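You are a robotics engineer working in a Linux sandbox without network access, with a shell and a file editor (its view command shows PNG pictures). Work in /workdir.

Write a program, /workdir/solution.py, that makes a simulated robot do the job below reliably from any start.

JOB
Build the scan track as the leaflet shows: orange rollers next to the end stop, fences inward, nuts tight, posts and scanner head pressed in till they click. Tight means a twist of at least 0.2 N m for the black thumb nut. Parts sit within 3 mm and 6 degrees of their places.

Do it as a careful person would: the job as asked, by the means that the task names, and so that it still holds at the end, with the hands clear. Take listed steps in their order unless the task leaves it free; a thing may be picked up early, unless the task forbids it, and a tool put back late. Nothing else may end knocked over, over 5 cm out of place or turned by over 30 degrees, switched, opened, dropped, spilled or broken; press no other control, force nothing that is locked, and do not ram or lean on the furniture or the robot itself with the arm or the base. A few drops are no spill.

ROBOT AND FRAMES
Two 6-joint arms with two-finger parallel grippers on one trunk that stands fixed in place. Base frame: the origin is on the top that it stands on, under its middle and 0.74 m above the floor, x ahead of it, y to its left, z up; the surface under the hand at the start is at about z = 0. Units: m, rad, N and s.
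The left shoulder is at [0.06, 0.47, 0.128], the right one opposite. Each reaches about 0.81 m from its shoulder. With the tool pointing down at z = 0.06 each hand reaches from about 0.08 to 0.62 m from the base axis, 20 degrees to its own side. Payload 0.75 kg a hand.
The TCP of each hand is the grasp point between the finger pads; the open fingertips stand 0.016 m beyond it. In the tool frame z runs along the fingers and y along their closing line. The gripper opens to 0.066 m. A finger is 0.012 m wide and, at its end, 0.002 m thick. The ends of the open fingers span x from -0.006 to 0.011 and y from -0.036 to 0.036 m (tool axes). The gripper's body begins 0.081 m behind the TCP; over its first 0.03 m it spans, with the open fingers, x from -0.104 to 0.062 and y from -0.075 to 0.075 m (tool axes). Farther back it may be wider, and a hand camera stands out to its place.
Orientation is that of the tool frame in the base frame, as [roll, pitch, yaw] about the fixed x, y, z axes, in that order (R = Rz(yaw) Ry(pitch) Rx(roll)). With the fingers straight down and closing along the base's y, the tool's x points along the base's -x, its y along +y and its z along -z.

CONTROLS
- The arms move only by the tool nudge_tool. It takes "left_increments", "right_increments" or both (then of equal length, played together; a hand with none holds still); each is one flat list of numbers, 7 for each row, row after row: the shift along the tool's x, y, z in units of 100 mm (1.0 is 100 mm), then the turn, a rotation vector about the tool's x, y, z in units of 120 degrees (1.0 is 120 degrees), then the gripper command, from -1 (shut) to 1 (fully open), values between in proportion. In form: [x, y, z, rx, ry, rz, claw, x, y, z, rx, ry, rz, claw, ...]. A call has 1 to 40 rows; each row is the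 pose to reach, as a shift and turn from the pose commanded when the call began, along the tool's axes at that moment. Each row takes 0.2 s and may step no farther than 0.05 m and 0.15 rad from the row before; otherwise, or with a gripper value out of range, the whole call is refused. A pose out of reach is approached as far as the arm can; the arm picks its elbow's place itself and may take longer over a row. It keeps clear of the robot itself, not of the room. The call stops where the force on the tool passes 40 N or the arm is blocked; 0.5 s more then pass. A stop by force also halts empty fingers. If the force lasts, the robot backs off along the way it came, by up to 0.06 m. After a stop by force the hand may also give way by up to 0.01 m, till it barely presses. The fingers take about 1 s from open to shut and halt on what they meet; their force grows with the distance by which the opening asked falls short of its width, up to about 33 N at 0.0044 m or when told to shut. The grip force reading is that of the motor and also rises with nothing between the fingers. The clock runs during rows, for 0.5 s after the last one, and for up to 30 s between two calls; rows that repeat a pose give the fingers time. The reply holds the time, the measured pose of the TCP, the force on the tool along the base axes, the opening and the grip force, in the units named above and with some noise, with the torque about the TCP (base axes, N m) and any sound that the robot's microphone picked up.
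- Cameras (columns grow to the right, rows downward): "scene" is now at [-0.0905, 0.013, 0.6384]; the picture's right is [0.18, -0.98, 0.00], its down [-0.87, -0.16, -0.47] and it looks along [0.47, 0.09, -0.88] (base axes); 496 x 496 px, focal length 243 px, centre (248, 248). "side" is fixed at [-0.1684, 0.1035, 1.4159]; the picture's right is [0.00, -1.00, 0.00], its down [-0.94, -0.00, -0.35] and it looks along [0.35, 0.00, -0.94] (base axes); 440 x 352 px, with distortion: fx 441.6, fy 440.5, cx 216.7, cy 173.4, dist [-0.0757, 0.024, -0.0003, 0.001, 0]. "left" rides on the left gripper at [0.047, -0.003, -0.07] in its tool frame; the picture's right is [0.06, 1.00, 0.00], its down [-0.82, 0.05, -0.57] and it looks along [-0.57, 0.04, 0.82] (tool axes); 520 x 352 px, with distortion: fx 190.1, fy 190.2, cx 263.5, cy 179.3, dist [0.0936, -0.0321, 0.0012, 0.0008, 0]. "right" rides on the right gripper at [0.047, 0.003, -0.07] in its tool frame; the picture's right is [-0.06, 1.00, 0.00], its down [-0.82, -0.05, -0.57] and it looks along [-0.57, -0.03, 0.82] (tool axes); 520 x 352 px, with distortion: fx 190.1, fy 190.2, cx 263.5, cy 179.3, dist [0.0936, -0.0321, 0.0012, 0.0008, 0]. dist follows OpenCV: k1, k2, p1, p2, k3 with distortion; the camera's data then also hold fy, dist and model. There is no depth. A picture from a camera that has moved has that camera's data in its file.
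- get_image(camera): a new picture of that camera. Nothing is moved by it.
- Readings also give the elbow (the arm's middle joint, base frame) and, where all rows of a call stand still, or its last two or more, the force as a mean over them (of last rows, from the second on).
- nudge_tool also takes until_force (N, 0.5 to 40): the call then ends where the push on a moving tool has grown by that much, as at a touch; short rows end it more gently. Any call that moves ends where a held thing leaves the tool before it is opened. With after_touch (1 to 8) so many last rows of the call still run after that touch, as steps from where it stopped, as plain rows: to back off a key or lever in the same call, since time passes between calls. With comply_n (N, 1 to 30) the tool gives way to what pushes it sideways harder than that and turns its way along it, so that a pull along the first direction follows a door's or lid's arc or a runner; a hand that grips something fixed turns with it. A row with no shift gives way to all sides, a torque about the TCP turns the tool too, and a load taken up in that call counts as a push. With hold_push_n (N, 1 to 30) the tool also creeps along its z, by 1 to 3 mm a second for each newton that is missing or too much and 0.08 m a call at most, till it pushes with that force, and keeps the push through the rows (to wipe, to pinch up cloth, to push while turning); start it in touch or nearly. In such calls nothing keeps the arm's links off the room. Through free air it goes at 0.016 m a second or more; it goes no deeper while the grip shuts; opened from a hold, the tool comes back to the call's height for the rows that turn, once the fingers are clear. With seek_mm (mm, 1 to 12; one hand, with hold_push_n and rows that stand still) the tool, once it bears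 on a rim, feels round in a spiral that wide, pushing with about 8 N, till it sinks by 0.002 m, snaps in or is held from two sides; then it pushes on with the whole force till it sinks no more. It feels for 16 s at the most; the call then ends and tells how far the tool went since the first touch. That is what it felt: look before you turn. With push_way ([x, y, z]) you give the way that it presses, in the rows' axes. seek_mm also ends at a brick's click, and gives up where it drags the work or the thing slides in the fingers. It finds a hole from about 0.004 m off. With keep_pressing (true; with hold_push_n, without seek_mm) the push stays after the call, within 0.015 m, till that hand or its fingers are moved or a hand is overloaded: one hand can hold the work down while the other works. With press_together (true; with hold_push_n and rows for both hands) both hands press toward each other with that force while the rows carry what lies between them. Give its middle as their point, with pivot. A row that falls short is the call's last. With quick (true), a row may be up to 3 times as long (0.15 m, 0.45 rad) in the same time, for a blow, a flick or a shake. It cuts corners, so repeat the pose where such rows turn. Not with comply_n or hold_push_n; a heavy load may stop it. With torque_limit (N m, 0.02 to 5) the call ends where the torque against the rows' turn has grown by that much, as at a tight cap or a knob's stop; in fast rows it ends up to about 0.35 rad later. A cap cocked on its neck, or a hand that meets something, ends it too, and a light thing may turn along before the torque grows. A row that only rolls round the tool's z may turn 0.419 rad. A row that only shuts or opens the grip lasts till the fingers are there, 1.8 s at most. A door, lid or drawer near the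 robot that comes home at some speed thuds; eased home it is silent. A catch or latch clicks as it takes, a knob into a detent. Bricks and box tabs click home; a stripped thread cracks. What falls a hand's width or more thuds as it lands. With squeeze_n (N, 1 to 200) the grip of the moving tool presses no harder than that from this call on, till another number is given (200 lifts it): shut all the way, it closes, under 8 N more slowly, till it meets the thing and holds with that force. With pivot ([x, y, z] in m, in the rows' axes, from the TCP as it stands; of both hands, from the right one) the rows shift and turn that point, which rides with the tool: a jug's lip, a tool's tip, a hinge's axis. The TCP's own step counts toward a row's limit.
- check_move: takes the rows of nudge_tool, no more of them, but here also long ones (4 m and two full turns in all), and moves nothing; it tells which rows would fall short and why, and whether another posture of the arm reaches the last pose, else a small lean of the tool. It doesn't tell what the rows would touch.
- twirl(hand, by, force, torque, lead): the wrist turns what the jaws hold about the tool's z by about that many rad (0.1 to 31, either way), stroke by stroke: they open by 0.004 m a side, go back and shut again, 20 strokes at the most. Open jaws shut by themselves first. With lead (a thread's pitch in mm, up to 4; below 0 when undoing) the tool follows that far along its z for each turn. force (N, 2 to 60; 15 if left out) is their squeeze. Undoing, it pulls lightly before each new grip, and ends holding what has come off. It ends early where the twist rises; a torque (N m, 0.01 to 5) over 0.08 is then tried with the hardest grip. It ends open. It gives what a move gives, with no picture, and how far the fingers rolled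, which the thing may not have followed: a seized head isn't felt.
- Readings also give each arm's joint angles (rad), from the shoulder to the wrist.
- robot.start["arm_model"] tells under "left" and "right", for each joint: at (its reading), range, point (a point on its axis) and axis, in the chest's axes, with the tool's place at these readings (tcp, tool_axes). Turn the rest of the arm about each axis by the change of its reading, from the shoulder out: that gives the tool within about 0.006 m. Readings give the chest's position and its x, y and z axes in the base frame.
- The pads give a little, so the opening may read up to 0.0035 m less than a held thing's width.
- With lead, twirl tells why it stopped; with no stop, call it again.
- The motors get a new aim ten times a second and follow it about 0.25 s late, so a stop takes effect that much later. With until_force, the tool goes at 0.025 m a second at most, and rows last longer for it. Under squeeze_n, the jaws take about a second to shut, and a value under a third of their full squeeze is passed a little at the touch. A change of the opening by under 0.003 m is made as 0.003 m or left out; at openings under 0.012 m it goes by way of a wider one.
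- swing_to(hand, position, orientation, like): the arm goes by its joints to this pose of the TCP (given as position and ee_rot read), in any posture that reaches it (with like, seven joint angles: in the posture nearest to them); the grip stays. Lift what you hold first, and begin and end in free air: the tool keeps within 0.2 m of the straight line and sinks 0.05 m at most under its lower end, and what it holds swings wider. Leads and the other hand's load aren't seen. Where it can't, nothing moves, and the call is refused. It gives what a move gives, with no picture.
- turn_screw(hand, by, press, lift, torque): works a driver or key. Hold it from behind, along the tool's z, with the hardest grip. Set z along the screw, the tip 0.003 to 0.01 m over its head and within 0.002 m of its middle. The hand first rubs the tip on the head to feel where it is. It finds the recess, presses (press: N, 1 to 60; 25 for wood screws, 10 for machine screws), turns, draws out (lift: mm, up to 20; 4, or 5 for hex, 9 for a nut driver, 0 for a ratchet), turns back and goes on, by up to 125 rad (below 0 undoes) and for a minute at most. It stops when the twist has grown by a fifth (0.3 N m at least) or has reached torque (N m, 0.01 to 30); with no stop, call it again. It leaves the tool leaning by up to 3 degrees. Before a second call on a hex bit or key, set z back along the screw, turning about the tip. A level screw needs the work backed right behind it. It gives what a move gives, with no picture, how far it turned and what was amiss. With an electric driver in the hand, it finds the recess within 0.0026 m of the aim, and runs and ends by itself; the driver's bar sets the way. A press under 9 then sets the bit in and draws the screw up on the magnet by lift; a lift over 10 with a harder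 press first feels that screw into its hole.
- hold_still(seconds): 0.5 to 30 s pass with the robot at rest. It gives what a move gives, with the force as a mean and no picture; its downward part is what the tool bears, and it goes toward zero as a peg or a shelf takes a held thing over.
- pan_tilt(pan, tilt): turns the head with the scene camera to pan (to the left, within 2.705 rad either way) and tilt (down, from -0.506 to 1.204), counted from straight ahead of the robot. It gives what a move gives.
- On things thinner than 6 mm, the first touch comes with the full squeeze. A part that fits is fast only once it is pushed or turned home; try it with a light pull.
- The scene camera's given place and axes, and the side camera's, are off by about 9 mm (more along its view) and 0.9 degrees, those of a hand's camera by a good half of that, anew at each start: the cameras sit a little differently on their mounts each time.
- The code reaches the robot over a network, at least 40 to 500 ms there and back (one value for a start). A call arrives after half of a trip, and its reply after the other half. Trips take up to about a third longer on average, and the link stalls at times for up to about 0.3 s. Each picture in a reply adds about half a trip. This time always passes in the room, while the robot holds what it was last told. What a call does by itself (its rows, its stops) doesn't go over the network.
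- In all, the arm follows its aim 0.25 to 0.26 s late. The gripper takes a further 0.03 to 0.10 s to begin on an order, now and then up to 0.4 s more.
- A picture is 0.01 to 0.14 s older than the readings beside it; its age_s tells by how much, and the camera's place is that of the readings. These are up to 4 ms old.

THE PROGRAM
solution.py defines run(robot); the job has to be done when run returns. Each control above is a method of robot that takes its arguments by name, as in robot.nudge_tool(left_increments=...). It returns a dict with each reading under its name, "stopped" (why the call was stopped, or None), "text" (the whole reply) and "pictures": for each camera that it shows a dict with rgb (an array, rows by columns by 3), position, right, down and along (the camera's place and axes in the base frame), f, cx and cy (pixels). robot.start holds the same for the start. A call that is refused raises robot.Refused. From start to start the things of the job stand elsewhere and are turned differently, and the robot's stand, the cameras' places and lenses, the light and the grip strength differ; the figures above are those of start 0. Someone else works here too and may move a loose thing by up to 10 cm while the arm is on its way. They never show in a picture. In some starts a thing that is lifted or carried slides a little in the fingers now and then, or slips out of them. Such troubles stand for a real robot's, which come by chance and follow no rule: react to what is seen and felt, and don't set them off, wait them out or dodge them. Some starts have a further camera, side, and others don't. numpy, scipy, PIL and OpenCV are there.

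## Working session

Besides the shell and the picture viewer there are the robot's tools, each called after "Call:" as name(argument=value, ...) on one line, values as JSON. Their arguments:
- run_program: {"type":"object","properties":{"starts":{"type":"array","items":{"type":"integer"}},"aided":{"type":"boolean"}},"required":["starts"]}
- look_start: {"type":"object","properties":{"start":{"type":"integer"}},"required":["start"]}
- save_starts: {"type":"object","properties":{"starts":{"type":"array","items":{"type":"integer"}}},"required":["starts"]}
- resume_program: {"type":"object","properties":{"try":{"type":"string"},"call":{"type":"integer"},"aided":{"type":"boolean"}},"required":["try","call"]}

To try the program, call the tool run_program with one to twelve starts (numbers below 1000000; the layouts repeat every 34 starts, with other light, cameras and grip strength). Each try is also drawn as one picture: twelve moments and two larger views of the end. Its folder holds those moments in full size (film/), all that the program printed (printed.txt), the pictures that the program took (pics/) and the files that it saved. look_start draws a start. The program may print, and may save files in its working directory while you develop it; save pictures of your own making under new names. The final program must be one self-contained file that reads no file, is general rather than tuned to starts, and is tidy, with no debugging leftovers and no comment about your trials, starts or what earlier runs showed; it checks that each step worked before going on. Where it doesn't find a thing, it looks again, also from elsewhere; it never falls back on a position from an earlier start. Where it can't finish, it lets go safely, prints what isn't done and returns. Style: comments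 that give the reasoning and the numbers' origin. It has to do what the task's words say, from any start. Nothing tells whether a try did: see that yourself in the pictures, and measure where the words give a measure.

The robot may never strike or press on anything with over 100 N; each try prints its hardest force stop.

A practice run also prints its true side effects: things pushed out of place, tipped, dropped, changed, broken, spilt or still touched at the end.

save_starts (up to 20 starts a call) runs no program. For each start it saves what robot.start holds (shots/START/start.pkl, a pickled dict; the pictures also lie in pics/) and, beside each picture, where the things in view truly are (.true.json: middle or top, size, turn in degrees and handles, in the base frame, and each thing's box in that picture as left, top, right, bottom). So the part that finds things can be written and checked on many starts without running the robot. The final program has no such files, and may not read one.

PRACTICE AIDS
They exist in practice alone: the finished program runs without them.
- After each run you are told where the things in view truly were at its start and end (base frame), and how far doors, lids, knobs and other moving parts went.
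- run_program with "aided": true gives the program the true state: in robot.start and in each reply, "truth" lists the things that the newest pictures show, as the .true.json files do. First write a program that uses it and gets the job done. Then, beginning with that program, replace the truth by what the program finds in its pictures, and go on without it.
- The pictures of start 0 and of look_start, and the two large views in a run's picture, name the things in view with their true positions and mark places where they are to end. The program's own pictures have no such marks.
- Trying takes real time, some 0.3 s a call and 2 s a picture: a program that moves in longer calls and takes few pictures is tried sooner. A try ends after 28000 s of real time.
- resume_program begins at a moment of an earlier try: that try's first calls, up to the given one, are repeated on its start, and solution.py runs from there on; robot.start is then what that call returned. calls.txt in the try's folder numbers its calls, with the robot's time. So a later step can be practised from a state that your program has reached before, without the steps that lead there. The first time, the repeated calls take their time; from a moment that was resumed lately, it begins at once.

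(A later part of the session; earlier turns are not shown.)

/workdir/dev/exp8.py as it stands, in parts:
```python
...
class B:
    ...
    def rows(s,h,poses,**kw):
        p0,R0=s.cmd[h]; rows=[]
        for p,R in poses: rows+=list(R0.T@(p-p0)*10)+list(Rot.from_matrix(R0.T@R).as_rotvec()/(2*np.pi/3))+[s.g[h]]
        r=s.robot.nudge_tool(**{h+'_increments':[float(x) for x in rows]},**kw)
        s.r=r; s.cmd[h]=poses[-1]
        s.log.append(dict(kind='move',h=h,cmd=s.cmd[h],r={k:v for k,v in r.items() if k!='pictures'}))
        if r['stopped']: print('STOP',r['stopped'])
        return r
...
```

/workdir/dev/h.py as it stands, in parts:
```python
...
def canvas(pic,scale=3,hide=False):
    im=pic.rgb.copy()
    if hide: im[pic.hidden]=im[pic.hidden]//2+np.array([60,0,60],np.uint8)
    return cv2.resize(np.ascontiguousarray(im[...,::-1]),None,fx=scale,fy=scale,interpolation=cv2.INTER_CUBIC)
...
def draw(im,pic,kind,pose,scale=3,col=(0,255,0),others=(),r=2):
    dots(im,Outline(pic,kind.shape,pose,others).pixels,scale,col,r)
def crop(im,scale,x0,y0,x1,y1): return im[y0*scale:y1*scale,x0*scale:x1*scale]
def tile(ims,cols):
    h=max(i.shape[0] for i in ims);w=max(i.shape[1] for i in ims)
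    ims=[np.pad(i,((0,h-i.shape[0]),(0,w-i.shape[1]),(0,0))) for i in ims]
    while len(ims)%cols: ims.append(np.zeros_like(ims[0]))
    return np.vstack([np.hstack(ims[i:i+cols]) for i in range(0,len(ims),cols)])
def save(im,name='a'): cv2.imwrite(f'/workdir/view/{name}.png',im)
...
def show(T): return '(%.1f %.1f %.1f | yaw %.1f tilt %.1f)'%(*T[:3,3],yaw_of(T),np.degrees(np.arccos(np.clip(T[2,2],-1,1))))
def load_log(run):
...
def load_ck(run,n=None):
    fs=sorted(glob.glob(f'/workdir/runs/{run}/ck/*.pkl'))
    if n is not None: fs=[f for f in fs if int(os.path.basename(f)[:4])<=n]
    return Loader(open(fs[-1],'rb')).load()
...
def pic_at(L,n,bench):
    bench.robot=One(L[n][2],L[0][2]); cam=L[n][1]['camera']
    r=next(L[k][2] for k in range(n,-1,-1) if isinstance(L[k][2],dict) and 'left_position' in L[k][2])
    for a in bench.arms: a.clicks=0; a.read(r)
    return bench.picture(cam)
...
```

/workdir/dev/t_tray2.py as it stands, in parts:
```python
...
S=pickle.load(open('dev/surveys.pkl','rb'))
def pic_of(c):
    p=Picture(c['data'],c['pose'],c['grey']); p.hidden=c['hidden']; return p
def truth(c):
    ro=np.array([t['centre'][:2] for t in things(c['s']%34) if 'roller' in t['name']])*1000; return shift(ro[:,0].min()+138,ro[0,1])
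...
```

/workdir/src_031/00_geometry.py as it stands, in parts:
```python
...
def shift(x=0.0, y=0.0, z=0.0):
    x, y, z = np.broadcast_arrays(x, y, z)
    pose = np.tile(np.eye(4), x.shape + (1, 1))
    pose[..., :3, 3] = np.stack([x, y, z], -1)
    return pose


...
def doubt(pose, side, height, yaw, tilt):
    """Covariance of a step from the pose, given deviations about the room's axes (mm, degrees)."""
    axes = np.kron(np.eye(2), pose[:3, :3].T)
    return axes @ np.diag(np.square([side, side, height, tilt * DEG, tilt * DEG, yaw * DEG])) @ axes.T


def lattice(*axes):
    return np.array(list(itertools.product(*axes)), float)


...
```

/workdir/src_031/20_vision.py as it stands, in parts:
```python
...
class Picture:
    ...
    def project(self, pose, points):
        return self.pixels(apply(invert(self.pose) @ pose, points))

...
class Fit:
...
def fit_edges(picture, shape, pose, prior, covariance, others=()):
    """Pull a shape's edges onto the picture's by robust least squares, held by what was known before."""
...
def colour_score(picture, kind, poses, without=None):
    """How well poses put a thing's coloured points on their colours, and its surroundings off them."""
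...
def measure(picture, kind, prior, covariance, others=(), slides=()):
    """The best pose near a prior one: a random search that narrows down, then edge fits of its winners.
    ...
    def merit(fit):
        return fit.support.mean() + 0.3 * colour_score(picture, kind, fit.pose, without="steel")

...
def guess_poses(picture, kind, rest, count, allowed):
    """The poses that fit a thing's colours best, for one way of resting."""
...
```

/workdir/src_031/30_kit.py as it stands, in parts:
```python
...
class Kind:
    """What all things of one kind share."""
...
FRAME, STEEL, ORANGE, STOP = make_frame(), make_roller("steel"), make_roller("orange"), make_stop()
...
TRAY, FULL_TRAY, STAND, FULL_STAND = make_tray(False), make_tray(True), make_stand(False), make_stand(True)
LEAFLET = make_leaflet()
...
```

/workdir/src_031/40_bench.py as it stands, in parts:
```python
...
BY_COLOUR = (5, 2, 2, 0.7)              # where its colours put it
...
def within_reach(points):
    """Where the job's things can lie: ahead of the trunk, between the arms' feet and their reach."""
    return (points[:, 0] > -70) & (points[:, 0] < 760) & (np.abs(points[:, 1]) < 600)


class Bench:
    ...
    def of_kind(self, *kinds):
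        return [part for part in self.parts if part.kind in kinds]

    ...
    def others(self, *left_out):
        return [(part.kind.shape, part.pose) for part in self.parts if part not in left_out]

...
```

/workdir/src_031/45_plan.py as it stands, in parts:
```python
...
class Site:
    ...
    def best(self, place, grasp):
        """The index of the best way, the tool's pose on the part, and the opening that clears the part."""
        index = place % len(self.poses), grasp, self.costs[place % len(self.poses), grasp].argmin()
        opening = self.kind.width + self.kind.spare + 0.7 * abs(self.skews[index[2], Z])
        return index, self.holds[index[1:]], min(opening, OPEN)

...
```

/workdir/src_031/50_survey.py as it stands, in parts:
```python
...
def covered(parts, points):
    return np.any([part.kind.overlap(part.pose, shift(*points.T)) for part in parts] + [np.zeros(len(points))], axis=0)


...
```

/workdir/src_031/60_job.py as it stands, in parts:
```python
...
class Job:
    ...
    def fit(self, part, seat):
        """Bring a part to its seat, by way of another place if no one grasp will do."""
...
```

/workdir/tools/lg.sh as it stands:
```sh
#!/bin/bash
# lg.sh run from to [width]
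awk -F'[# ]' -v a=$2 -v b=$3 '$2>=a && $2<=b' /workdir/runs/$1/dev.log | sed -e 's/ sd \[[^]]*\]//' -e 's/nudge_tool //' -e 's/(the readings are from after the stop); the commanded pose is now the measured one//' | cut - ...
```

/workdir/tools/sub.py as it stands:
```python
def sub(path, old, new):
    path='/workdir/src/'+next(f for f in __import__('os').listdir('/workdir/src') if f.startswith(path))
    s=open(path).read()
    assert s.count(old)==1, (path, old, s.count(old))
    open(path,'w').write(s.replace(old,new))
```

```bash
cd /workdir && cat src/50_survey.py | sed -n 1,150p; sed -n 193,222p src/50_survey.py
```

```text
# -------------------------------------------------------------------- survey and calibration

HEAD_VIEWS = ((0.1, 1.0), (0.55, 1.0), (-0.4, 1.0), (0.1, 1.2))     # pan and tilt; the first shows the whole bench


def overviews(bench):
    """Pictures of the whole bench with the arms parked: from the head, turned several ways, and from the side."""
    for arm in bench.arms:
        bench.park(arm)
    for pan, tilt in HEAD_VIEWS:
        bench.robot.pan_tilt(pan=pan, tilt=tilt)
        yield bench.picture("scene")
    if "side" in bench.robot.start["pictures"]:
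        yield bench.picture("side")


def stock(bench, holder, picture):
    """Add what a holder starts with: rollers, of which the two most orange are such, or the posts and the head."""
    if holder.kind is TRAY:
        poses = holder.pose @ shift(TRAY_PLACES, 0, TRAY_AXLES) @ turn(Z, np.pi / 2)
        ranks = np.argsort(np.argsort(-colour_score(picture, ORANGE, poses)))
        bench.parts += [Part(ORANGE if rank < 2 else STEEL, pose, holder) for rank, pose in zip(ranks, poses)]
    if holder.kind is STAND:
        bench.parts += [Part(POST if y else HEAD, holder.pose @ shift(0, y, STAND_TOP), holder) for y in STAND_PLACES]
        bench.lose(bench.of_kind(HEAD)[0])      # it may lie beside the stand, which only a close look tells


def covered(parts, points):
    return np.any([part.kind.overlap(part.pose, shift(*points.T)) for part in parts] + [np.zeros(len(points))], axis=0)


def on_table(bench, picture, part, count):
    """Fits of things like a lost part on the bare table."""
    kind = part.kind if part.origin else {TRAY: FULL_TRAY, STAND: FULL_STAND}.get(part.kind, part.kind)
    flat = bench.of_kind(FRAME, TRAY, STAND, LEAFLET, BEAM, part.kind)

    def allowed(points):
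        return within_reach(points) & ~covered(flat, points) & (bench.over_work(points) | (not part.origin))

    return detect(picture, kind, kind.rests, count, allowed, bench.others(), UNCALIBRATED if kind is FRAME else BY_COLOUR)


def survey(bench, frame=None):
    """Find everything anew, but for a frame that is given. What the overviews do not show stays listed as lost."""
    kinds = [FRAME] * (not frame) + [LEAFLET, TRAY, STAND] + [RAIL] * 2 + [STOP, BEAM] + [NUT] * 4
    bench.parts, bench.lost = [frame] if frame else [], [Part(kind, shift(350)) for kind in kinds]
    for picture in overviews(bench):
        for kind in dict.fromkeys(kinds):       # large things first, so that small ones are not looked for on them
            lost = [part for part in bench.lost if part.kind is kind]
            for part, fit in zip(lost, on_table(bench, picture, lost[0], len(lost)) if lost else ()):
                bench.find(part, fit.pose)
                stock(bench, part, picture)
        if not any(part.kind in kinds for part in bench.lost):
            break
    bench.lost = [part for part in bench.lost if part.kind is not LEAFLET]      # it is only something to keep clear of
    if not bench.of_kind(FRAME):
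        raise Trouble("the track frame was not found")


class Calibration:
    """Both arms' errors and the frame's place (x, y, yaw), fitted to the hand cameras' views of the frame."""

    def __init__(self, bench):
        self.bench, self.frame = bench, bench.of_kind(FRAME)[0]
        self.surveyed = self.frame.pose
        self.scale = np.r_[ARM_DOUBT, ARM_DOUBT, 18, 18, 2 * DEG]
        self.state, self.covariance = np.zeros(len(self.scale)), np.eye(len(self.scale))
        self.views = {arm: [] for arm in bench.arms}

    def unpack(self, state):
        values = state * self.scale
        errors = dict(zip(self.bench.arms, np.split(values[:-3], 2)))
        return errors, self.surveyed @ shift(*values[-3:-1]) @ turn(Z, values[-1])

    def frame_in_camera(self, arm, joints, state):
        errors, frame = self.unpack(state)
        return invert(arm.camera(joints, errors[arm])) @ frame

    def slopes(self, arm, joints):
        """How the frame's pose in the camera depends on the state."""
        here = self.frame_in_camera(arm, joints, self.state)
        return np.stack([step_between(here, self.frame_in_camera(arm, joints, self.state + nudge)) / 0.01
                         for nudge in 0.01 * np.eye(len(self.state))], -1)

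    def misses(self, state):
        misses = [state]
        for arm, views in self.views.items():
            if views:
                joints, seen, weights = map(np.array, zip(*views))
                steps = (weights @ step_between(seen, self.frame_in_camera(arm, joints, state))[..., None])[..., 0]
                # A view that fits none of the others loses its say.
                misses.append((steps / (1 + (steps ** 2).sum(1, keepdims=True) / 40) ** 0.25).ravel())
        return np.concatenate(misses)

    def view(self, arm, joints):
        self.bench.travel(arm, joints)
        picture = self.bench.picture(arm.hand)
        slopes = self.slopes(arm, arm.joints)
        floor = doubt(self.frame.pose, 0.35, 0.35, 0.1, 0.1)       # what the error model leaves unexplained
        fit = measure(picture, FRAME, self.frame.pose, 1.5 * slopes @ self.covariance @ slopes.T + 9 * floor,
                      self.bench.others(self.frame))
        if fit.score < FRAME.least_fit:
            return
        noise = np.linalg.inv(fit.information + 1e-6 * np.eye(6)) + floor
        self.views[arm].append((arm.joints, invert(picture.pose) @ fit.pose, np.linalg.cholesky(np.linalg.inv(noise)).T))
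        result = least_squares(self.misses, self.state, method="lm", xtol=1e-3)
        self.state, self.covariance = result.x, np.linalg.inv(result.jac.T @ result.jac)
        errors, frame = self.unpack(self.state)
        self.frame.update(frame)
        for each, error in errors.items():
            each.error = error

    def run(self, wanted=8):
        for arm in self.bench.arms:
            targets = apply(self.frame.pose, np.random.default_rng(1).uniform(-1, 1, (3000, 3)) * [110, 50, 0])
            joints = self.bench.viewpoints(arm, targets, 230, 400)
            for tried in range(len(joints)):
                if len(self.views[arm]) == wanted or tried > len(self.views[arm]) + 3:
                    break
                # Take the view that tells most, for the least travel.
                slopes = self.slopes(arm, joints) / np.repeat([0.5, 0.15 * DEG], 3)[:, None]
                gain = np.linalg.slogdet(np.eye(6) + slopes @ self.covariance @ np.swapaxes(slopes, 1, 2))[1]
                best = np.argmax(gain - 0.3 * np.abs(joints - arm.joints).max(1))
                self.view(arm, joints[best])
                joints = np.delete(joints, best, 0)
            if len(self.views[arm]) < wanted - 2:
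                raise Trouble(f"the {arm.hand} arm could not be calibrated")


def orient_frame(bench, frame):
    """Little more than the end stop's slot tells the frame's ends apart, so three close views vote on them."""
    level = shift(*frame.pose[:2, 3]) @ turn(Z, np.arctan2(*frame.pose[1::-1, 0])) @ FRAME.rests[0]
    poses, votes, picture = level @ HALF_TURNS, np.array([0.01, 0]), None
    for _ in range(3):
        picture = close_view(bench, level[:3, 3], picture)
        if picture:
            votes += [measure(picture, FRAME, pose, 2 * doubt(pose, *UNCALIBRATED)).support.mean() for pose in poses]
    frame.update(poses[votes.argmax()])


def calibrate(bench):
    """Calibrate the arms on the frame, and the head's camera on the frame as the arms found it; then survey again."""
    survey(bench)
    frame = bench.of_kind(FRAME)[0]
    orient_frame(bench, frame)
    Calibration(bench).run()
    picture = next(overviews(bench))
    fit = measure(picture, FRAME, frame.pose, doubt(frame.pose, *UNCALIBRATED))

def search_for(bench, part):
    """Look all over the bench for a lost part, first where it was last known to be. A find has to show from two sides."""
    kind, hint, refuted = part.kind, part.pose[:3, 3] * [1, 1, 0], list(part.out_of_reach)
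    everywhere = sorted(lattice((150, 450), (-450, -150, 150, 450), [0]), key=lambda place: norm(place - hint))
    pictures = itertools.chain((close_view(bench, hint) for _ in range(3)), overviews(bench),
                               (close_view(bench, place) for place in everywhere))
    for picture in filter(None, pictures):
        for first, carrier, deviations in sightings(bench, picture, part):
            if sum(apart(first.pose, pose) < 15 for pose in refuted) > 1:
                continue
            # What the first picture told holds, but for the error of its camera's place.
            before = np.linalg.inv(first.information + np.linalg.inv(doubt(first.pose, *deviations)))
            before += doubt(first.pose, *AT_REST)
            second = close_view(bench, apply(first.pose, kind.patches[0][2]).mean(0), picture)
            fit = second and measure(second, kind, first.pose, before, bench.others(), kind.slides)
            if fit and fit.clear(kind) and not any(apart(fit.pose, other.pose) < 15 for other in bench.of_kind(kind)):
                # A holder that was only pushed aside keeps its ends, and so the order of what it holds.
                turned = kind is STAND and fit.pose[:3, X] @ part.pose[:3, X] < 0
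                bench.find(part, fit.pose @ HALF_TURNS[int(turned)], carrier, JUST_SEEN if deviations is AT_REST else ASKEW)
                return None if part.origin else stock(bench, part, second)
            refuted.append(first.pose)
    raise Trouble(f"the {kind.name} was not found")


def search(bench):
    while bench.lost:
        search_for(bench, bench.lost[0])
```

```bash
cd /workdir && tools/lg.sh 031_start209 205 262 175 | grep -v "fit frame\|pick \|down \|TEXT" | cut -c1-175 | head -40; grep "detect tray" runs/031_*/dev.log | cut -c1-150; grep -n "def make_tray" -A22 src/30_kit.py
```

```text
#209   fit steel roller (354.9 156.3 36.6|yaw 0.4 tilt 0.3) moved [0.5 0.3 -1.3|0.0 -0.2 -0.1] score 0.52 [0.7  0.52 0.5 ] col 0.65
#209   misfit 0.7 -1.0
#209 RESULT steel roller [0.5 0.3 -1.3|0.0 -0.2 -0.1]
#209 CHECKPOINT steel roller real 714 s
#209 TROUBLE no hand can reach the steel roller as needed
#212   fit steel roller (297.0 350.6 15.0|yaw -89.5 tilt 0.1) moved [-0.3 0.0 1.5|-0.0 0.2 0.1] score 0.46 [0.46 0.64 0.4 ] col 0.32
#215   fit steel roller (299.7 344.4 14.4|yaw -89.4 tilt 1.0) moved [6.3 2.6 -0.6|-0.0 -1.1 0.0] score 0.43 [0.43 0.63 0.55] col -0.12
#215   detect steel roller 2 (279.5 281.3 14.1|yaw 90.2 tilt 0.0) 0.26 col 0.71
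#218   fit steel roller (276.8 289.6 14.1|yaw 91.7 tilt 0.0) moved [8.3 2.6 -0.0|0.0 0.0 1.4] score 0.48 [0.48 0.49 0.41] col 0.65
#218 PLAN steel roller left cost 0.3 final True (276.4 301.6 20.1|yaw 91.7 tilt 180.0) (341.9 203.9 43.9|yaw -179.5 tilt 179.9)
#221   fit steel roller (280.6 289.3 19.1|yaw 90.0 tilt 0.1) moved [-0.5 -3.9 5.0|0.0 -0.1 -1.7] score 0.06 [0.06 0.31 0.27] col 0.44
#221   fit steel roller (281.0 309.0 18.4|yaw 91.1 tilt 6.3) moved [19.3 -4.8 4.3|-0.1 -6.3 -0.5] score 0.32 [0.32 0.44 0.34] col 0.46
#221 TROUBLE the steel roller is not where it was
#224   fit steel roller (279.6 295.5 14.1|yaw 90.4 tilt 0.1) moved [5.8 -3.0 0.0|-0.0 -0.2 -1.3] score 0.24 [0.24 0.47 0.32] col 0.78
#224   detect steel roller 2 (279.5 296.1 14.7|yaw 90.0 tilt 0.0) 0.37 col 0.78
#227   fit steel roller (283.5 291.8 14.4|yaw 90.7 tilt 0.0) moved [-4.3 -4.0 -0.3|0.0 -0.0 0.7] score 0.38 [0.38 0.55 0.44] col 0.67
#227 PLAN steel roller left cost 8.2 final True (283.1 280.8 20.3|yaw -90.2 tilt 168.9) (364.9 203.6 43.8|yaw -0.4 tilt 168.8)
#230   fit steel roller (281.2 292.2 18.5|yaw 90.3 tilt 0.2) moved [0.4 2.3 4.2|-0.0 -0.2 -0.5] score 0.22 [0.22 0.3  0.17] col 0.48
#230   fit steel roller (299.1 291.2 14.1|yaw 88.5 tilt 2.5) moved [-0.8 -15.6 -0.3|0.0 2.5 -2.2] score 0.31 [0.36 0.31 0.28] col 0.13
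#230 TROUBLE the steel roller is not where it was
#233   fit steel roller (298.1 296.4 19.6|yaw 90.1 tilt 0.4) moved [4.4 -14.6 5.2|-0.0 -0.4 -0.7] score 0.32 [0.32 0.39 0.3 ] col 0.27
#233   detect steel roller 2 (280.3 338.7 13.7|yaw -89.6 tilt 0.0) 0.38 col 0.97
#236   fit steel roller (279.0 341.9 14.6|yaw -89.5 tilt 0.2) moved [-3.2 -1.2 0.9|-0.0 -0.3 0.1] score 0.40 [0.45 0.4  0.27] col 1.00
#236 PLAN steel roller left cost 2.2 final True (278.4 353.9 20.5|yaw 90.5 tilt 175.0) (341.9 206.4 43.3|yaw -179.5 tilt 154.9)
#239   fit steel roller (280.4 344.1 21.3|yaw -89.6 tilt 0.6) moved [-2.1 1.4 6.8|-0.0 -0.4 -0.0] score 0.63 [0.66 0.63 0.45] col 0.65
#241   fit steel roller (280.4 344.1 22.3|yaw -89.6 tilt 0.6) moved [-0.0 -0.0 1.0|0.0 0.0 -0.0] score 0.54 [0.54 0.58 0.57] col 0.61
#244   misfit 210.7 -14.8
#245   closed 25.9 32.4 [-0.0 0.2 1.6|0.1 0.4 0.1] [0.46 0.07 2.64]
#246   lifted 25.9 [ 0.7  0.2 -2.4]
#249   fit steel roller (354.3 205.4 73.5|yaw 0.6 tilt 25.2) moved [-0.0 -0.3 1.9|-0.0 -0.7 -0.2] score 0.46 [0.46 0.48 0.62] col 0.46
#260   fit steel roller (355.7 203.4 37.6|yaw 0.4 tilt 25.6) moved [-0.2 -0.0 3.2|-0.0 0.2 0.1] score 0.47 [0.47 0.73 0.69] col 0.50
#260   misfit 1.8 -0.1
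runs/031_start204/dev.log:#6   detect tray 1 (427.2 457.4 0.3|yaw 0.8 tilt 1.2) 0.48 col 0.90
runs/031_start204/dev.log:#71   detect tray 1 (412.7 440.5 0.2|yaw -180.0 tilt 0.2) 0.49 col 0.89
runs/031_start206/dev.log:#6   detect tray 1 (413.8 252.2 -0.3|yaw -179.9 tilt 0.2) 0.40 col 0.84
runs/031_start206/dev.log:#73   detect tray 1 (412.9 242.2 0.0|yaw -179.4 tilt 0.8) 0.43 col 0.84
runs/031_start208/dev.log:#6   detect tray 1 (443.4 312.1 0.4|yaw -180.0 tilt 0.3) 0.53 col 0.90
runs/031_start208/dev.log:#74   detect tray 1 (413.0 289.2 -1.0|yaw 0.0 tilt 1.0) 0.50 col 0.93
runs/031_start209/dev.log:#6   detect tray 1 (401.0 330.5 1.0|yaw 0.4 tilt 1.2) 0.50 col 0.86
runs/031_start209/dev.log:#71   detect tray 1 (452.4 344.6 1.7|yaw -0.2 tilt 0.9) 0.44 col 0.73
runs/031_start211/dev.log:#6   detect tray 1 (403.3 275.3 -0.8|yaw -0.8 tilt 0.2) 0.42 col 1.00
runs/031_start211/dev.log:#73   detect tray 1 (416.0 284.9 1.0|yaw 179.5 tilt 0.9) 0.46 col 0.98
runs/031_start216/dev.log:#6   detect tray 1 (299.2 266.2 -2.6|yaw -0.6 tilt 1.6) 0.43 col 1.20
runs/031_start216/dev.log:#73   detect tray 1 (314.7 289.3 -0.7|yaw 0.1 tilt 0.6) 0.45 col 1.07
runs/031_start218/dev.log:#6   detect tray 1 (434.5 248.4 1.8|yaw 0.5 tilt 0.2) 0.52 col 0.85
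runs/031_start218/dev.log:#73   detect tray 1 (412.3 236.0 -0.5|yaw 179.6 tilt 1.5) 0.46 col 0.76
runs/031_start220/dev.log:#6   detect tray 1 (427.8 458.7 0.2|yaw 2.5 tilt 0.5) 0.38 col 0.88
runs/031_start220/dev.log:#71   detect tray 1 (415.3 438.6 -0.3|yaw -0.1 tilt 0.6) 0.45 col 0.90
runs/031_start223/dev.log:#6   detect tray 1 (381.0 502.9 -0.7|yaw 179.1 tilt 0.5) 0.48 col 0.85
runs/031_start223/dev.log:#71   detect tray 1 (364.1 492.3 -0.3|yaw 0.3 tilt 0.6) 0.45 col 0.98
runs/031_start228/dev.log:#6   detect tray 1 (424.6 437.7 -1.1|yaw 179.8 tilt 0.8) 0.45 col 1.03
runs/031_start228/dev.log:#71   detect tray 1 (417.1 438.7 -0.2|yaw 179.8 tilt 0.7) 0.45 col 1.04
runs/031_start236/dev.log:#6   detect tray 1 (426.0 229.5 0.4|yaw 0.2 tilt 0.8) 0.45 col 0.98
runs/031_start236/dev.log:#73   detect tray 1 (420.0 235.6 -0.5|yaw 179.5 tilt 0.5) 0.45 col 0.99
runs/031_start237/dev.log:#6   detect tray 1 (416.0 415.8 0.6|yaw 0.8 tilt 0.8) 0.49 col 0.75
runs/031_start237/dev.log:#71   detect tray 1 (413.7 392.1 -0.1|yaw -179.7 tilt 1.0) 0.49 col 0.93
232:def make_tray(filled):
233-    """The rollers' tray; its length is x. It is looked for with its rollers in it."""
234-    kind = Kind("tray", least_colour=0.15, slides=lattice(range(-50, 51, 4), [0], [0]))
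235-    for side in (1, -1):
236-        kind.shape.box((-152, 64 * side, 0), (152, 74 * side, 27))
237-    kind.shape.box((-152, -64, 0), (152, 64, 4))
238-    kind.paint("wood", 0.7, spread(-146, 146, 15), (-70, 70), [22])
239-    kind.paint("wood", 0.3, (-148, 148), (-70, 70), (8, 22))
240-    kind.paint("wood", -0.4, (-166, 166), (-70, 70), [14])
241-    kind.paint("table", -0.6, spread(-140, 140, 23), (-50, 0, 50), [15])
242-    for x in TRAY_PLACES if filled else ():
243-        kind.shape.rod((x, -60, TRAY_AXLES), 14, 120, Y)
244-        kind.paint("orange", 0.15, (x - 10, x, x + 10), (-45, 0, 45), [TRAY_AXLES])      # whichever two are
245-    return kind
246-
247-
248-def make_stand(filled):
249-    """The stand of the posts and the scanner head; its length is y. It is looked for with them in it."""
250-    kind = Kind("stand", least_colour=0.15)
251-    kind.shape.box((-22, -80, 0), (22, 80, STAND_TOP))
252-    for y in STAND_PLACES[::2]:
253-        kind.shape.ring((0, y, STAND_TOP), 5.8)
254-    kind.paint("wood", 0.7, (-17, 17), (-74, -48, -36, 36, 48, 74), [12])
```

```bash
cd /workdir && cat dev/t_tray3.py | head -50; sed -n '/^class Fit/,$p' src/20_vision.py
```

```text
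from h import *
import h
from t_tray2 import S,pic_of,truth
def test(tag):
    errs=[]
    for c in S:
        p=pic_of(c); fr=[Part(FRAME,c['frame'])]
        f=h.detect(p,FULL_TRAY,FULL_TRAY.rests,1,lambda q:within_reach(q)&~covered(fr,q),[(FRAME.shape,c['frame'])],BY_COLOUR)
        if not f: errs.append((99,99,0,0)); continue
        e=(f[0].pose-truth(c))[:2,3]; errs.append((*e,f[0].support.mean(),f[0].colour))
    e=np.array(errs); print(tag,'x mean %.1f sd %.1f'%(e[:,0].mean(),e[:,0].std()),'worst',np.sort(np.abs(e[:,0]))[-6:].round(),'y',np.sort(np.abs(e[:,1]))[-3:].round(),'sup',e[:,2].min().round(2),'col',np.sort(e[:,3])[:3],flush=True)
test(sys.argv[1])
class Fit:
    """A fitted pose, the information that its edge points gave, and how clearly they bear out each of its axes."""

    def __init__(self, pose, support=np.zeros(3), information=np.zeros((6, 6)), points=0, strain=0.0):
        self.pose, self.support, self.information, self.points = pose, support, information, points
        self.worth = support.mean() - 0.005 * strain        # three deviations from the prior cost 0.05
        self.score = support[:Z].min()      # a height is known from what a thing rests on, and often hard to see
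        self.colour = 0.0

    def clear(self, kind):
        """Whether it bears out a thing that was not known to be there."""
        return self.score > kind.least_fit and self.support.mean() > 0.35 and self.colour >= kind.least_colour


def fit_edges(picture, shape, pose, prior, covariance, others=()):
    """Pull a shape's edges onto the picture's by robust least squares, held by what was known before."""
    stiffness = np.linalg.inv(covariance)
    for reach, width in ((6, 2.5), (4, 1.4), (3, 0.9)):
        outline = Outline(picture, shape, pose, others)
        if len(outline.points) < 10:
            return Fit(pose)
        places, clarity = picture.edges_along(outline.pixels, outline.normals, reach)
        each = np.arange(len(places))
        for _ in range(4):
            pixels = picture.project(pose, outline.points)
            misses = ((pixels - outline.pixels) * outline.normals).sum(1)[:, None] - places
            weights = clarity / (1 + (misses / width) ** 2) ** 2
            miss, weight = misses[each, weights.argmax(1)], weights.max(1)
            slopes = outline.slopes(picture, pose)
            slopes = np.c_[slopes, np.cross(outline.points, slopes)]
            # Neighbouring points share their errors, so each counts as good to only 1 px.
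            information = slopes.T @ (slopes * weight[:, None])
            pull = slopes.T @ (weight * miss) + stiffness @ step_between(prior, pose)
            pose = pose @ from_step(-np.linalg.solve(information + stiffness, pull))
    step = step_between(prior, pose)
    return Fit(pose, UNDECIDED + (weight - UNDECIDED) @ outline.shares, information, len(places), step @ stiffness @ step)


def scatter(covariance, count):
    return np.random.default_rng(count).multivariate_normal(np.zeros(6), covariance, count, method="eigh")


def colour_score(picture, kind, poses, without=None):
    """How well poses put a thing's coloured points on their colours, and its surroundings off them."""
    total = 0
    for colour, weight, points in kind.patches:
        if colour != without:
            rows, columns, seen = picture.index(picture.project(poses, points))
            total += weight * np.where(seen, picture.colour(colour)[rows, columns], UNDECIDED).mean(-1)
    return total


def measure(picture, kind, prior, covariance, others=(), slides=()):
    """The best pose near a prior one: a random search that narrows down, then edge fits of its winners.

    If only some of its edges fit there, it is also tried shifted by each of the slides.
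    """
    outline = Outline(picture, kind.shape, prior, others)
    if len(outline.points) < 10:
        return Fit(prior)
    some = np.searchsorted(np.cumsum(outline.shares.sum(1)), outline.shares.sum() * np.arange(0.5, 200) / 200)
    points = outline.points[some]
    directions = np.rint(np.arctan2(*outline.normals[some].T[::-1]) * 8 / np.pi).astype(int) % 8
    blur = norm(picture.project(prior @ from_step(scatter(covariance, 40)), points) - outline.pixels[some]).mean()
    steps = scatter(covariance, int(np.clip(300 * blur, 400, 8000)))
    for reach, narrowing in ((4, 0.25), (4, 0.15), (2, 0.08), (1, 0))[(0 if blur > 6 else 2):]:
        poses = prior @ from_step(steps)
        rows, columns, seen = picture.index(picture.project(poses, points))
        score = np.where(seen, picture.edge_map(reach)[directions, rows, columns], 0.2).mean(1)
        score += 0.3 * colour_score(picture, kind, poses, without="steel")      # from near, steel only mirrors
        score -= 0.003 * (steps @ np.linalg.inv(covariance) * steps).sum(1)
        winners = steps[np.argsort(-score)[:30]]
        steps = np.repeat(winners, 25, 0) + narrowing * scatter(covariance, 750)
    starts = [prior] + list(prior @ from_step(winners[[0, 1, 10]]))

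    def merit(fit):
        return fit.support.mean() + 0.3 * colour_score(picture, kind, fit.pose, without="steel")

    best = max((fit_edges(picture, kind.shape, pose, prior, covariance, others) for pose in starts), key=merit)
    if len(slides) and best.support.max() > 0.25 and best.support.min() < 0.4:
        slid = best.pose @ shift(*slides.T)
        other = max((fit_edges(picture, kind.shape, pose, pose, covariance, others) for pose in slid), key=merit)
        best = other if merit(other) > merit(best) + 0.08 else best
    best.colour = max(colour_score(picture, kind, best.pose), 0)
    return best


def guess_poses(picture, kind, rest, count, allowed):
    """The poses that fit a thing's colours best, for one way of resting."""
    colour, _, anchors = kind.patches[0]
    anchors, random = apply(rest, anchors), np.random.default_rng(0)
    pixels = np.argwhere((picture.colour(colour) > 0.5) & ~picture.hidden)[:, ::-1].astype(float)
    seeds = picture.on_level(pixels, anchors[:, Z].mean())
    seeds = seeds[allowed(seeds)]
    if not len(seeds):
        return
    # Each guess puts some point of that colour on some pixel of that colour.
    draws = int(np.clip(40 * len(seeds), 2000, 30000))
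    seeds, anchors = random.choice(seeds, draws), random.choice(anchors, draws)
    guesses = (shift(seeds[:, X], seeds[:, Y]) @ turn(Z, random.uniform(-1, 1, draws) * kind.most_turned)
               @ shift(-anchors[:, X], -anchors[:, Y]) @ rest)
    scores = np.concatenate([colour_score(picture, kind, some) for some in np.array_split(guesses, 10)])
    for _ in range(count):
        if scores.max() < 0.2:
            return
        pose = guesses[scores.argmax()]
        for side, yaw in ((8, 6), (4, 3), (2, 1)):
            near = pose @ np.r_[from_step(scatter(doubt(pose, side, 0, yaw, 0), 400)), shift(*kind.slides.T)]
            pose = near[colour_score(picture, kind, near).argmax()]
        scores[kind.overlap(guesses[scores.argmax()], guesses) | kind.overlap(pose, guesses)] = 0
        yield pose
        if kind.has_ends:       # colour alone does not tell them apart
            middle = apply(pose, kind.patches[0][2]).mean(0)
            yield shift(*middle) @ turn(Z, np.pi) @ shift(*-middle) @ pose


def detect(picture, kind, rests, count, allowed, others, deviations):
    """Up to count things of a kind that rest in one of these ways where allowed(points) holds, best first."""
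    fits = [measure(picture, kind, pose, doubt(pose, *deviations), others, kind.slides)
            for rest in rests for pose in guess_poses(picture, kind, rest, count + 4, allowed)]
    found = []
    for fit in sorted(fits, key=lambda each: -each.support.mean() * each.colour):
        if (fit.support.mean() * fit.colour > kind.least_found and allowed(fit.pose[None, :3, 3])[0]
                and not any(kind.overlap(fit.pose, other.pose) for other in found)):
            found.append(fit)
    return found[:count]
```

```bash
cd /workdir && cat dev/t_tray2.py | head -30; cat > dev/t_tray4.py <<'EOF'
from h import *
L=load_log('031_start209'); job=load_ck('031_start209',78); b=job.bench
fr=b.of_kind(FRAME); b.parts=fr+b.of_kind(LEAFLET)
p=pic_at(L,71,b)
for pose in guess_poses(p,FULL_TRAY,FULL_TRAY.rests[0],5,lambda q:within_reach(q)&~covered(fr,q)):
    f=measure(p,FULL_TRAY,pose,doubt(pose,*BY_COLOUR),b.others(),FULL_TRAY.slides); print(show(pose),'%.2f'%colour_score(p,FULL_TRAY,pose),'->',show(f.pose),f.support,'%.2f'%f.colour)
for x in range(400,470,6):
    pose=shift(x,342,0); f=fit_edges(p,FULL_TRAY.shape,pose,pose,doubt(pose,*BY_COLOUR),b.others()); print(x,'%.2f'%colour_score(p,FULL_TRAY,pose),show(f.pose),f.support,'%.2f'%colour_score(p,FULL_TRAY,f.pose))
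im=canvas(p,5,True); im2=im.copy(); draw(im,p,FULL_TRAY,shift(452,344,1.7),5,r=2); draw(im2,p,FULL_TRAY,shift(420,343,0),5,r=2)
c=p.project(shift(420,343,0),np.zeros((1,3)))[0].astype(int)
save(tile([crop(i,5,max(c[0]-70,0),c[1]-70,c[0]+70,c[1]+70) for i in (im,im2)],2))
EOF
PYTHONPATH=dev:$PYTHONPATH python3 dev/t_tray4.py
```

```text
from h import *
S=pickle.load(open('dev/surveys.pkl','rb'))
def pic_of(c):
    p=Picture(c['data'],c['pose'],c['grey']); p.hidden=c['hidden']; return p
def truth(c):
    ro=np.array([t['centre'][:2] for t in things(c['s']%34) if 'roller' in t['name']])*1000; return shift(ro[:,0].min()+138,ro[0,1])
if __name__=='__main__':
  ims=[]
  for c in S:
    if c['run'] in sys.argv[1:]:
        p=pic_of(c); T=truth(c); px=p.project(T,np.zeros((1,3)))[0].astype(int); box=(max(px[0]-75,0),max(px[1]-75,0),px[0]+75,px[1]+75)
        im=canvas(p,4,True); ims.append(crop(im,4,*box))
        m=(np.dstack([p.colour('table')*.5,p.colour('wood'),p.colour('orange')])*255).astype(np.uint8); m=cv2.resize(m,None,fx=4,fy=4,interpolation=cv2.INTER_NEAREST)
        for _,w,pts in FULL_TRAY.patches: dots(m,p.project(T,pts),4,(255,255,255) if w>0 else (255,0,255),2)
        ims.append(crop(m,4,*box))
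        print(c['run'],[round(float(colour_score(p,FULL_TRAY,T@shift(x))),2) for x in range(-50,51,10)])
  save(tile(ims,2))
(402.4 346.3 0.0 | yaw 2.2 tilt 0.0) 0.92 -> (414.9 344.9 1.5 | yaw 1.1 tilt 1.2) [0.5  0.48 0.5 ] 0.90
(598.0 65.5 0.0 | yaw -88.5 tilt 0.0) 0.39 -> (594.3 64.8 -1.0 | yaw -88.2 tilt 0.3) [0.19 0.26 0.24] 0.17
(403.7 -776.3 0.0 | yaw -59.8 tilt 0.0) 0.43 -> (405.5 -774.7 -0.0 | yaw -59.8 tilt 0.1) [0.18 0.18 0.18] 0.41
(290.8 -756.5 0.0 | yaw 57.4 tilt 0.0) 0.39 -> (296.0 -753.4 -0.2 | yaw 57.8 tilt 0.2) [0.13 0.15 0.12] 0.34
(465.6 268.3 0.0 | yaw 86.4 tilt 0.0) 0.50 -> (469.6 268.7 1.2 | yaw 88.4 tilt 0.3) [0.21 0.3  0.3 ] 0.32
400 0.80 (404.9 344.0 2.6 | yaw 0.2 tilt 0.7) [0.42 0.47 0.46] 0.75
406 0.81 (405.7 344.2 2.2 | yaw 0.3 tilt 0.7) [0.42 0.46 0.47] 0.76
412 0.79 (416.1 344.5 0.7 | yaw 0.7 tilt 0.8) [0.51 0.49 0.49] 0.89
418 0.83 (417.1 344.6 0.1 | yaw 0.6 tilt 0.5) [0.51 0.49 0.49] 0.89
424 0.75 (418.0 344.8 -0.2 | yaw 0.5 tilt 0.3) [0.51 0.48 0.48] 0.87
430 0.60 (432.3 345.4 1.9 | yaw 0.4 tilt 0.6) [0.42 0.48 0.43] 0.64
436 0.66 (433.3 345.6 1.4 | yaw 0.4 tilt 0.5) [0.43 0.47 0.44] 0.67
442 0.63 (434.7 345.8 1.0 | yaw 0.2 tilt 0.5) [0.45 0.46 0.45] 0.67
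448 0.72 (451.4 344.4 2.8 | yaw -0.2 tilt 1.0) [0.46 0.43 0.45] 0.69
454 0.72 (452.1 344.6 2.1 | yaw -0.1 tilt 0.9) [0.47 0.42 0.44] 0.74
460 0.67 (461.1 344.7 0.5 | yaw 0.3 tilt 0.7) [0.44 0.43 0.43] 0.68
466 0.62 (461.7 345.0 0.0 | yaw 0.3 tilt 0.6) [0.44 0.43 0.43] 0.67
```

View /workdir/view/a.png

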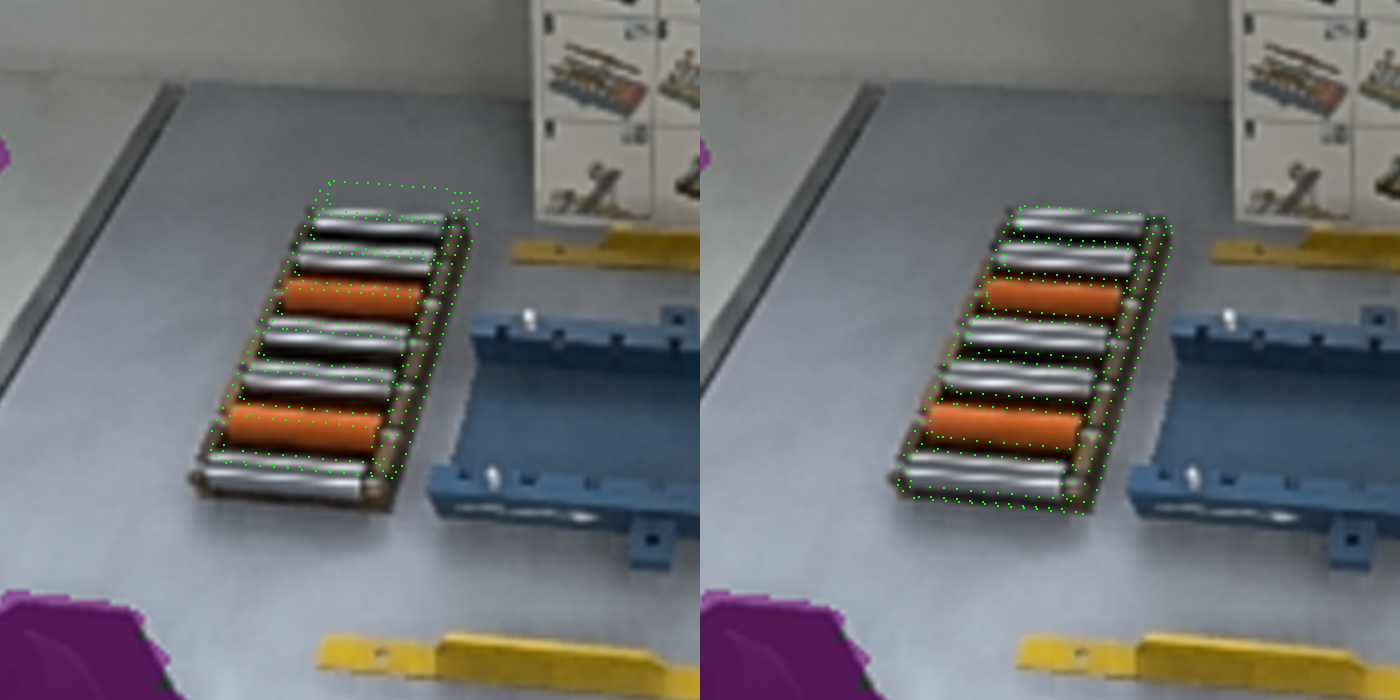

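```bash
cd /workdir && PYTHONPATH=tools:$PYTHONPATH python3 - <<'EOF'
from sub import sub
sub('20', 'best.support.min() < 0.4:\n        slid', 'best.support.min() < kind.beyond_doubt:\n        slid')
sub('30', "    least_found = 0.12 ", "    beyond_doubt = 0.4          # the support from which on the slides are not tried\n    least_found = 0.12 ")
sub('30', '''    kind = Kind("tray", least_colour=0.15, slides=lattice(range(-50, 51, 4), [0], [0]))''',
 '''    # The rollers' edges repeat, so they fit well even where the tray is a place off.
    kind = Kind("tray", least_colour=0.15, slides=lattice(range(-50, 51, 4), [0], [0]), beyond_doubt=1.0)''')
EOF
cat > dev/t_tray5.py <<'EOF'
from h import *
import h
from t_tray2 import S,pic_of,truth
for bd in (0.4,1.0):
    FULL_TRAY.beyond_doubt=bd; errs=[]; t=time.time()
    for c in S[::2]:
        p=pic_of(c); o=[(FRAME.shape,c['frame'])]
        for dx in (-44,-30,0,36,48):
            pose=shift(dx)@truth(c)
            f=measure(p,FULL_TRAY,pose,doubt(pose,*BY_COLOUR),o,FULL_TRAY.slides)
            errs.append((f.pose-truth(c))[0,3])
    e=np.abs(errs).reshape(-1,5); print(bd,'n',len(e),'>10:',(e>10).sum(0),'>20:',(e>20).sum(0),'%.1f s'%((time.time()-t)/e.size),flush=True)
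EOF
PYTHONPATH=dev:$PYTHONPATH python3 dev/t_tray5.py
```

```text
0.4 n 28 >10: [ 5 20  0 18 17] >20: [ 4 16  0 18 17] 0.7 s
1.0 n 28 >10: [ 2 13  0  9  3] >20: [0 9 0 9 3] 1.2 s
```

```bash
cd /workdir && PYTHONPATH=tools:$PYTHONPATH python3 - <<'EOF'
from sub import sub
sub('20', '''    if len(slides) and best.support.max() > 0.25 and best.support.min() < kind.beyond_doubt:''',
 '''    if len(slides) and best.support.max() > 0.25 and (best.support.min() < 0.4 or kind.repeats):''')
sub('20', '''merit(other) > merit(best) + 0.08 else best''', '''merit(other) > merit(best) + (0 if kind.repeats else 0.08) else best''')
sub('20', '''    If only some of its edges fit there, it is also tried shifted by each of the slides.''', '''    If only some of its edges fit there, or they repeat, it is also tried shifted by each of the slides.''')
sub('30', "    beyond_doubt = 0.4          # the support from which on the slides are not tried\n", "    repeats = False             # whether its edges repeat along it, so that they also fit well a place off\n")
sub('30', '''    # The rollers' edges repeat, so they fit well even where the tray is a place off.
    kind = Kind("tray", least_colour=0.15, slides=lattice(range(-50, 51, 4), [0], [0]), beyond_doubt=1.0)''',
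'''    kind = Kind("tray", least_colour=0.15, slides=lattice(range(-50, 51, 4), [0], [0]), repeats=filled)''')
EOF
sed -i 's/for bd in (0.4,1.0):/for bd in (1,):/; s/FULL_TRAY.beyond_doubt=bd; //' dev/t_tray5.py; PYTHONPATH=dev:$PYTHONPATH python3 dev/t_tray5.py; PYTHONPATH=dev:$PYTHONPATH python3 dev/t_tray3.py new
```

```text
1 n 28 >10: [2 3 0 1 1] >20: [0 1 0 0 0] 1.4 s
new x mean -2.4 sd 5.8 worst [ 9. 11. 11. 17. 18. 24.] y [ 6.  7. 10.] sup 0.44 col [0.72 0.75 0.77]
```

```bash
cd /workdir && sed -i 's/^test(sys.argv\[1\])/if sys.argv[1]=="old": FULL_TRAY.repeats=False\ntest(sys.argv[1])/' dev/t_tray3.py && PYTHONPATH=dev:$PYTHONPATH python3 dev/t_tray3.py old; tools/lg.sh 031_start211 975 1020 170 | grep -v "fit frame\|TEXT" | head -60
```

```text
old x mean -1.3 sd 3.9 worst [ 8.  8.  8.  8.  8. 10.] y [6. 7. 9.] sup 0.43 col [0.72 0.74 0.77]
#976   fit post (439.8 18.5 33.6|yaw -92.4 tilt 0.1) moved [-0.1 -0.6 -0.6|0.4 -0.1 0.0] score 0.31 [0.35 0.31 0.45] col 0.89
#976   fit post (440.0 18.6 33.6|yaw -92.5 tilt 0.2) moved [-0.2 -0.4 -0.6|0.5 -0.1 -0.1] score 0.33 [0.34 0.33 0.45] col 0.88
#976   misfit 1.1 1.9
#976 RESULT post [-0.1 -0.6 1.9|0.4 -0.1 0.0]
#976 PLAN post left cost 2.0 final False (437.8 20.7 169.7|yaw 132.6 tilt 159.9) None
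#981   fit post (440.1 17.9 33.3|yaw -92.4 tilt 0.2) moved [0.2 0.8 -0.5|0.1 0.1 0.0] score 0.54 [0.54 0.55 0.48] col 0.19
#983   fit post (440.2 17.9 33.0|yaw -92.3 tilt 0.1) moved [-0.0 0.3 -0.2|0.3 0.2 -0.0] score 0.57 [0.58 0.57 0.48] col 0.18
#986   pick 24 [-0.52  0.76  0.19] [ 2.3 -3.9 -0.3]
#988   pick 10 [-0.01  0.31 -1.45] [-1.5 -0.1 -0.1]
#989   pick 0 [ 0.29  0.08 -1.87] [-0.2 -0.4  1.7]
#990 TROUBLE the fingers missed the post's pin
#994 PLAN post left cost 2.9 final False (440.1 20.5 169.1|yaw 102.8 tilt 160.1) None
#997   fit post (440.1 17.6 33.1|yaw -92.3 tilt 0.3) moved [0.3 0.1 0.1|0.0 0.0 -0.0] score 0.53 [0.54 0.53 0.51] col 0.52
#999   fit post (439.9 18.1 32.9|yaw -92.3 tilt 0.3) moved [-0.1 -0.0 -0.2|0.0 0.0 -0.0] score 0.53 [0.53 0.53 0.52] col 0.59
#1000   pick 24 [-0.22  0.33  1.39] [0.4 1.1 2.2]
#1001   pick 10 [ 0.38  0.14 -1.46] [ 1.7 -0.4  1.3]
#1002   pick 0 [-0.06 -0.04  1.35] [ 0.  -0.2  1.9]
#1004   press [-0.9  -0.1  -1.52] [ 3.4 -3.9  2. ] 8.7
#1005   press [-0.31 -0.42 -1.69] [ 3.25 -4.03  5.86] 8.7
#1006   press [ 0.31  1.07 -1.69] [ 2.55 -4.06  8.71] 8.7
#1007   press [-0.78  2.95 -1.81] [-0.65 -0.75 10.56] 8.7
#1008   press [ 0.21  3.14 -2.23] [-3.14  1.83 13.13] 8.7
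#1009   press [-1.16  0.54 -4.27] [-4.86  3.09 15.08] 8.7
#1013 CHECKPOINT beam real 2565 s
#1013 PLAN beam right cost 4.0 final True (400.8 -375.3 18.2|yaw -96.3 tilt 155.1) (314.8 23.1 165.5|yaw -2.3 tilt 155.3)
#1018   fit beam (397.5 -394.2 -0.1|yaw 83.5 tilt 0.3) moved [0.8 1.2 -0.3|0.1 0.3 -0.1] score 0.47 [0.71 0.47 0.59] col 0.40
```

```bash
cd /workdir && diff -r src src_031; cat > dev/t_tray6.py <<'EOF'
from h import *
from t_tray2 import S,pic_of,truth
# all local optima along the tray's length, per survey picture: error, mean support, colour
out=[]
for c in S:
    p=pic_of(c); o=[(FRAME.shape,c['frame'])]; T=truth(c)
    FULL_TRAY.repeats=False
    base=measure(p,FULL_TRAY,T,doubt(T,*BY_COLOUR),o).pose; rows=[]
    for dx in range(-52,53,4):
        pose=base@shift(dx); f=fit_edges(p,FULL_TRAY.shape,pose,pose,doubt(pose,*BY_COLOUR),o)
        rows.append(((f.pose-T)[0,3],f.support.mean(),f.support[0],colour_score(p,FULL_TRAY,f.pose),f.pose[2,3]))
    out.append(rows)
pickle.dump(np.array(out),open('/tmp/tray6.pkl','wb'))
A=np.array(out)
for name,m in (('sup+.3col',A[...,1]+.3*A[...,3]),('sup+.6col',A[...,1]+.6*A[...,3]),('sup+col',A[...,1]+A[...,3]),('sup*col',A[...,1]*A[...,3]),('col',A[...,3]),('sup',A[...,1])):
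    e=np.abs(A[np.arange(len(A)),m.argmax(1),0]); print(name,np.sort(e)[-6:].round())
EOF
PYTHONPATH=dev:$PYTHONPATH python3 dev/t_tray6.py
```

```text
diff -r src/20_vision.py src_031/20_vision.py
302c302
<     If only some of its edges fit there, or they repeat, it is also tried shifted by each of the slides.
---
>     If only some of its edges fit there, it is also tried shifted by each of the slides.
326c326
<     if len(slides) and best.support.max() > 0.25 and (best.support.min() < 0.4 or kind.repeats):
---
>     if len(slides) and best.support.max() > 0.25 and best.support.min() < 0.4:
329c329
<         best = other if merit(other) > merit(best) + (0 if kind.repeats else 0.08) else best
---
>         best = other if merit(other) > merit(best) + 0.08 else best
diff -r src/30_kit.py src_031/30_kit.py
35d34
<     repeats = False             # whether its edges repeat along it, so that they also fit well a place off
235c234
<     kind = Kind("tray", least_colour=0.15, slides=lattice(range(-50, 51, 4), [0], [0]), repeats=filled)
---
>     kind = Kind("tray", least_colour=0.15, slides=lattice(range(-50, 51, 4), [0], [0]))
sup+.3col [ 8.  8.  8. 12. 17. 18.]
sup+.6col [ 7.  8.  8.  8. 12. 18.]
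sup+col [ 7.  7.  8.  8.  8. 12.]
sup*col [ 7.  8.  8.  8. 12. 18.]
col [ 8.  8.  9.  9.  9. 16.]
sup [28. 30. 34. 35. 36. 38.]
```

```bash
cd /workdir && PYTHONPATH=tools:$PYTHONPATH python3 - <<'EOF'
from sub import sub
sub('20', '''merit(other) > merit(best) + (0 if kind.repeats else 0.08) else best''', '''merit(other) > merit(best) + 0.08 else best''')
sub('20', '''        return fit.support.mean() + 0.3 * colour_score(picture, kind, fit.pose, without="steel")''',
 '''        return fit.support.mean() + (1 if kind.repeats else 0.3) * colour_score(picture, kind, fit.pose, without="steel")''')
sub('30', "# whether its edges repeat along it, so that they also fit well a place off", "# whether its edges repeat along it, so that only its colours tell its place")
EOF
(PYTHONPATH=dev:$PYTHONPATH python3 dev/t_tray5.py &  PYTHONPATH=dev:$PYTHONPATH python3 dev/t_tray3.py new; wait)
```

```text
1 n 28 >10: [1 2 0 0 1] >20: [0 1 0 0 0] 1.2 s
new x mean -1.3 sd 4.0 worst [ 8.  8.  8.  8. 10. 11.] y [6. 7. 9.] sup 0.42 col [0.72 0.77 0.79]
```

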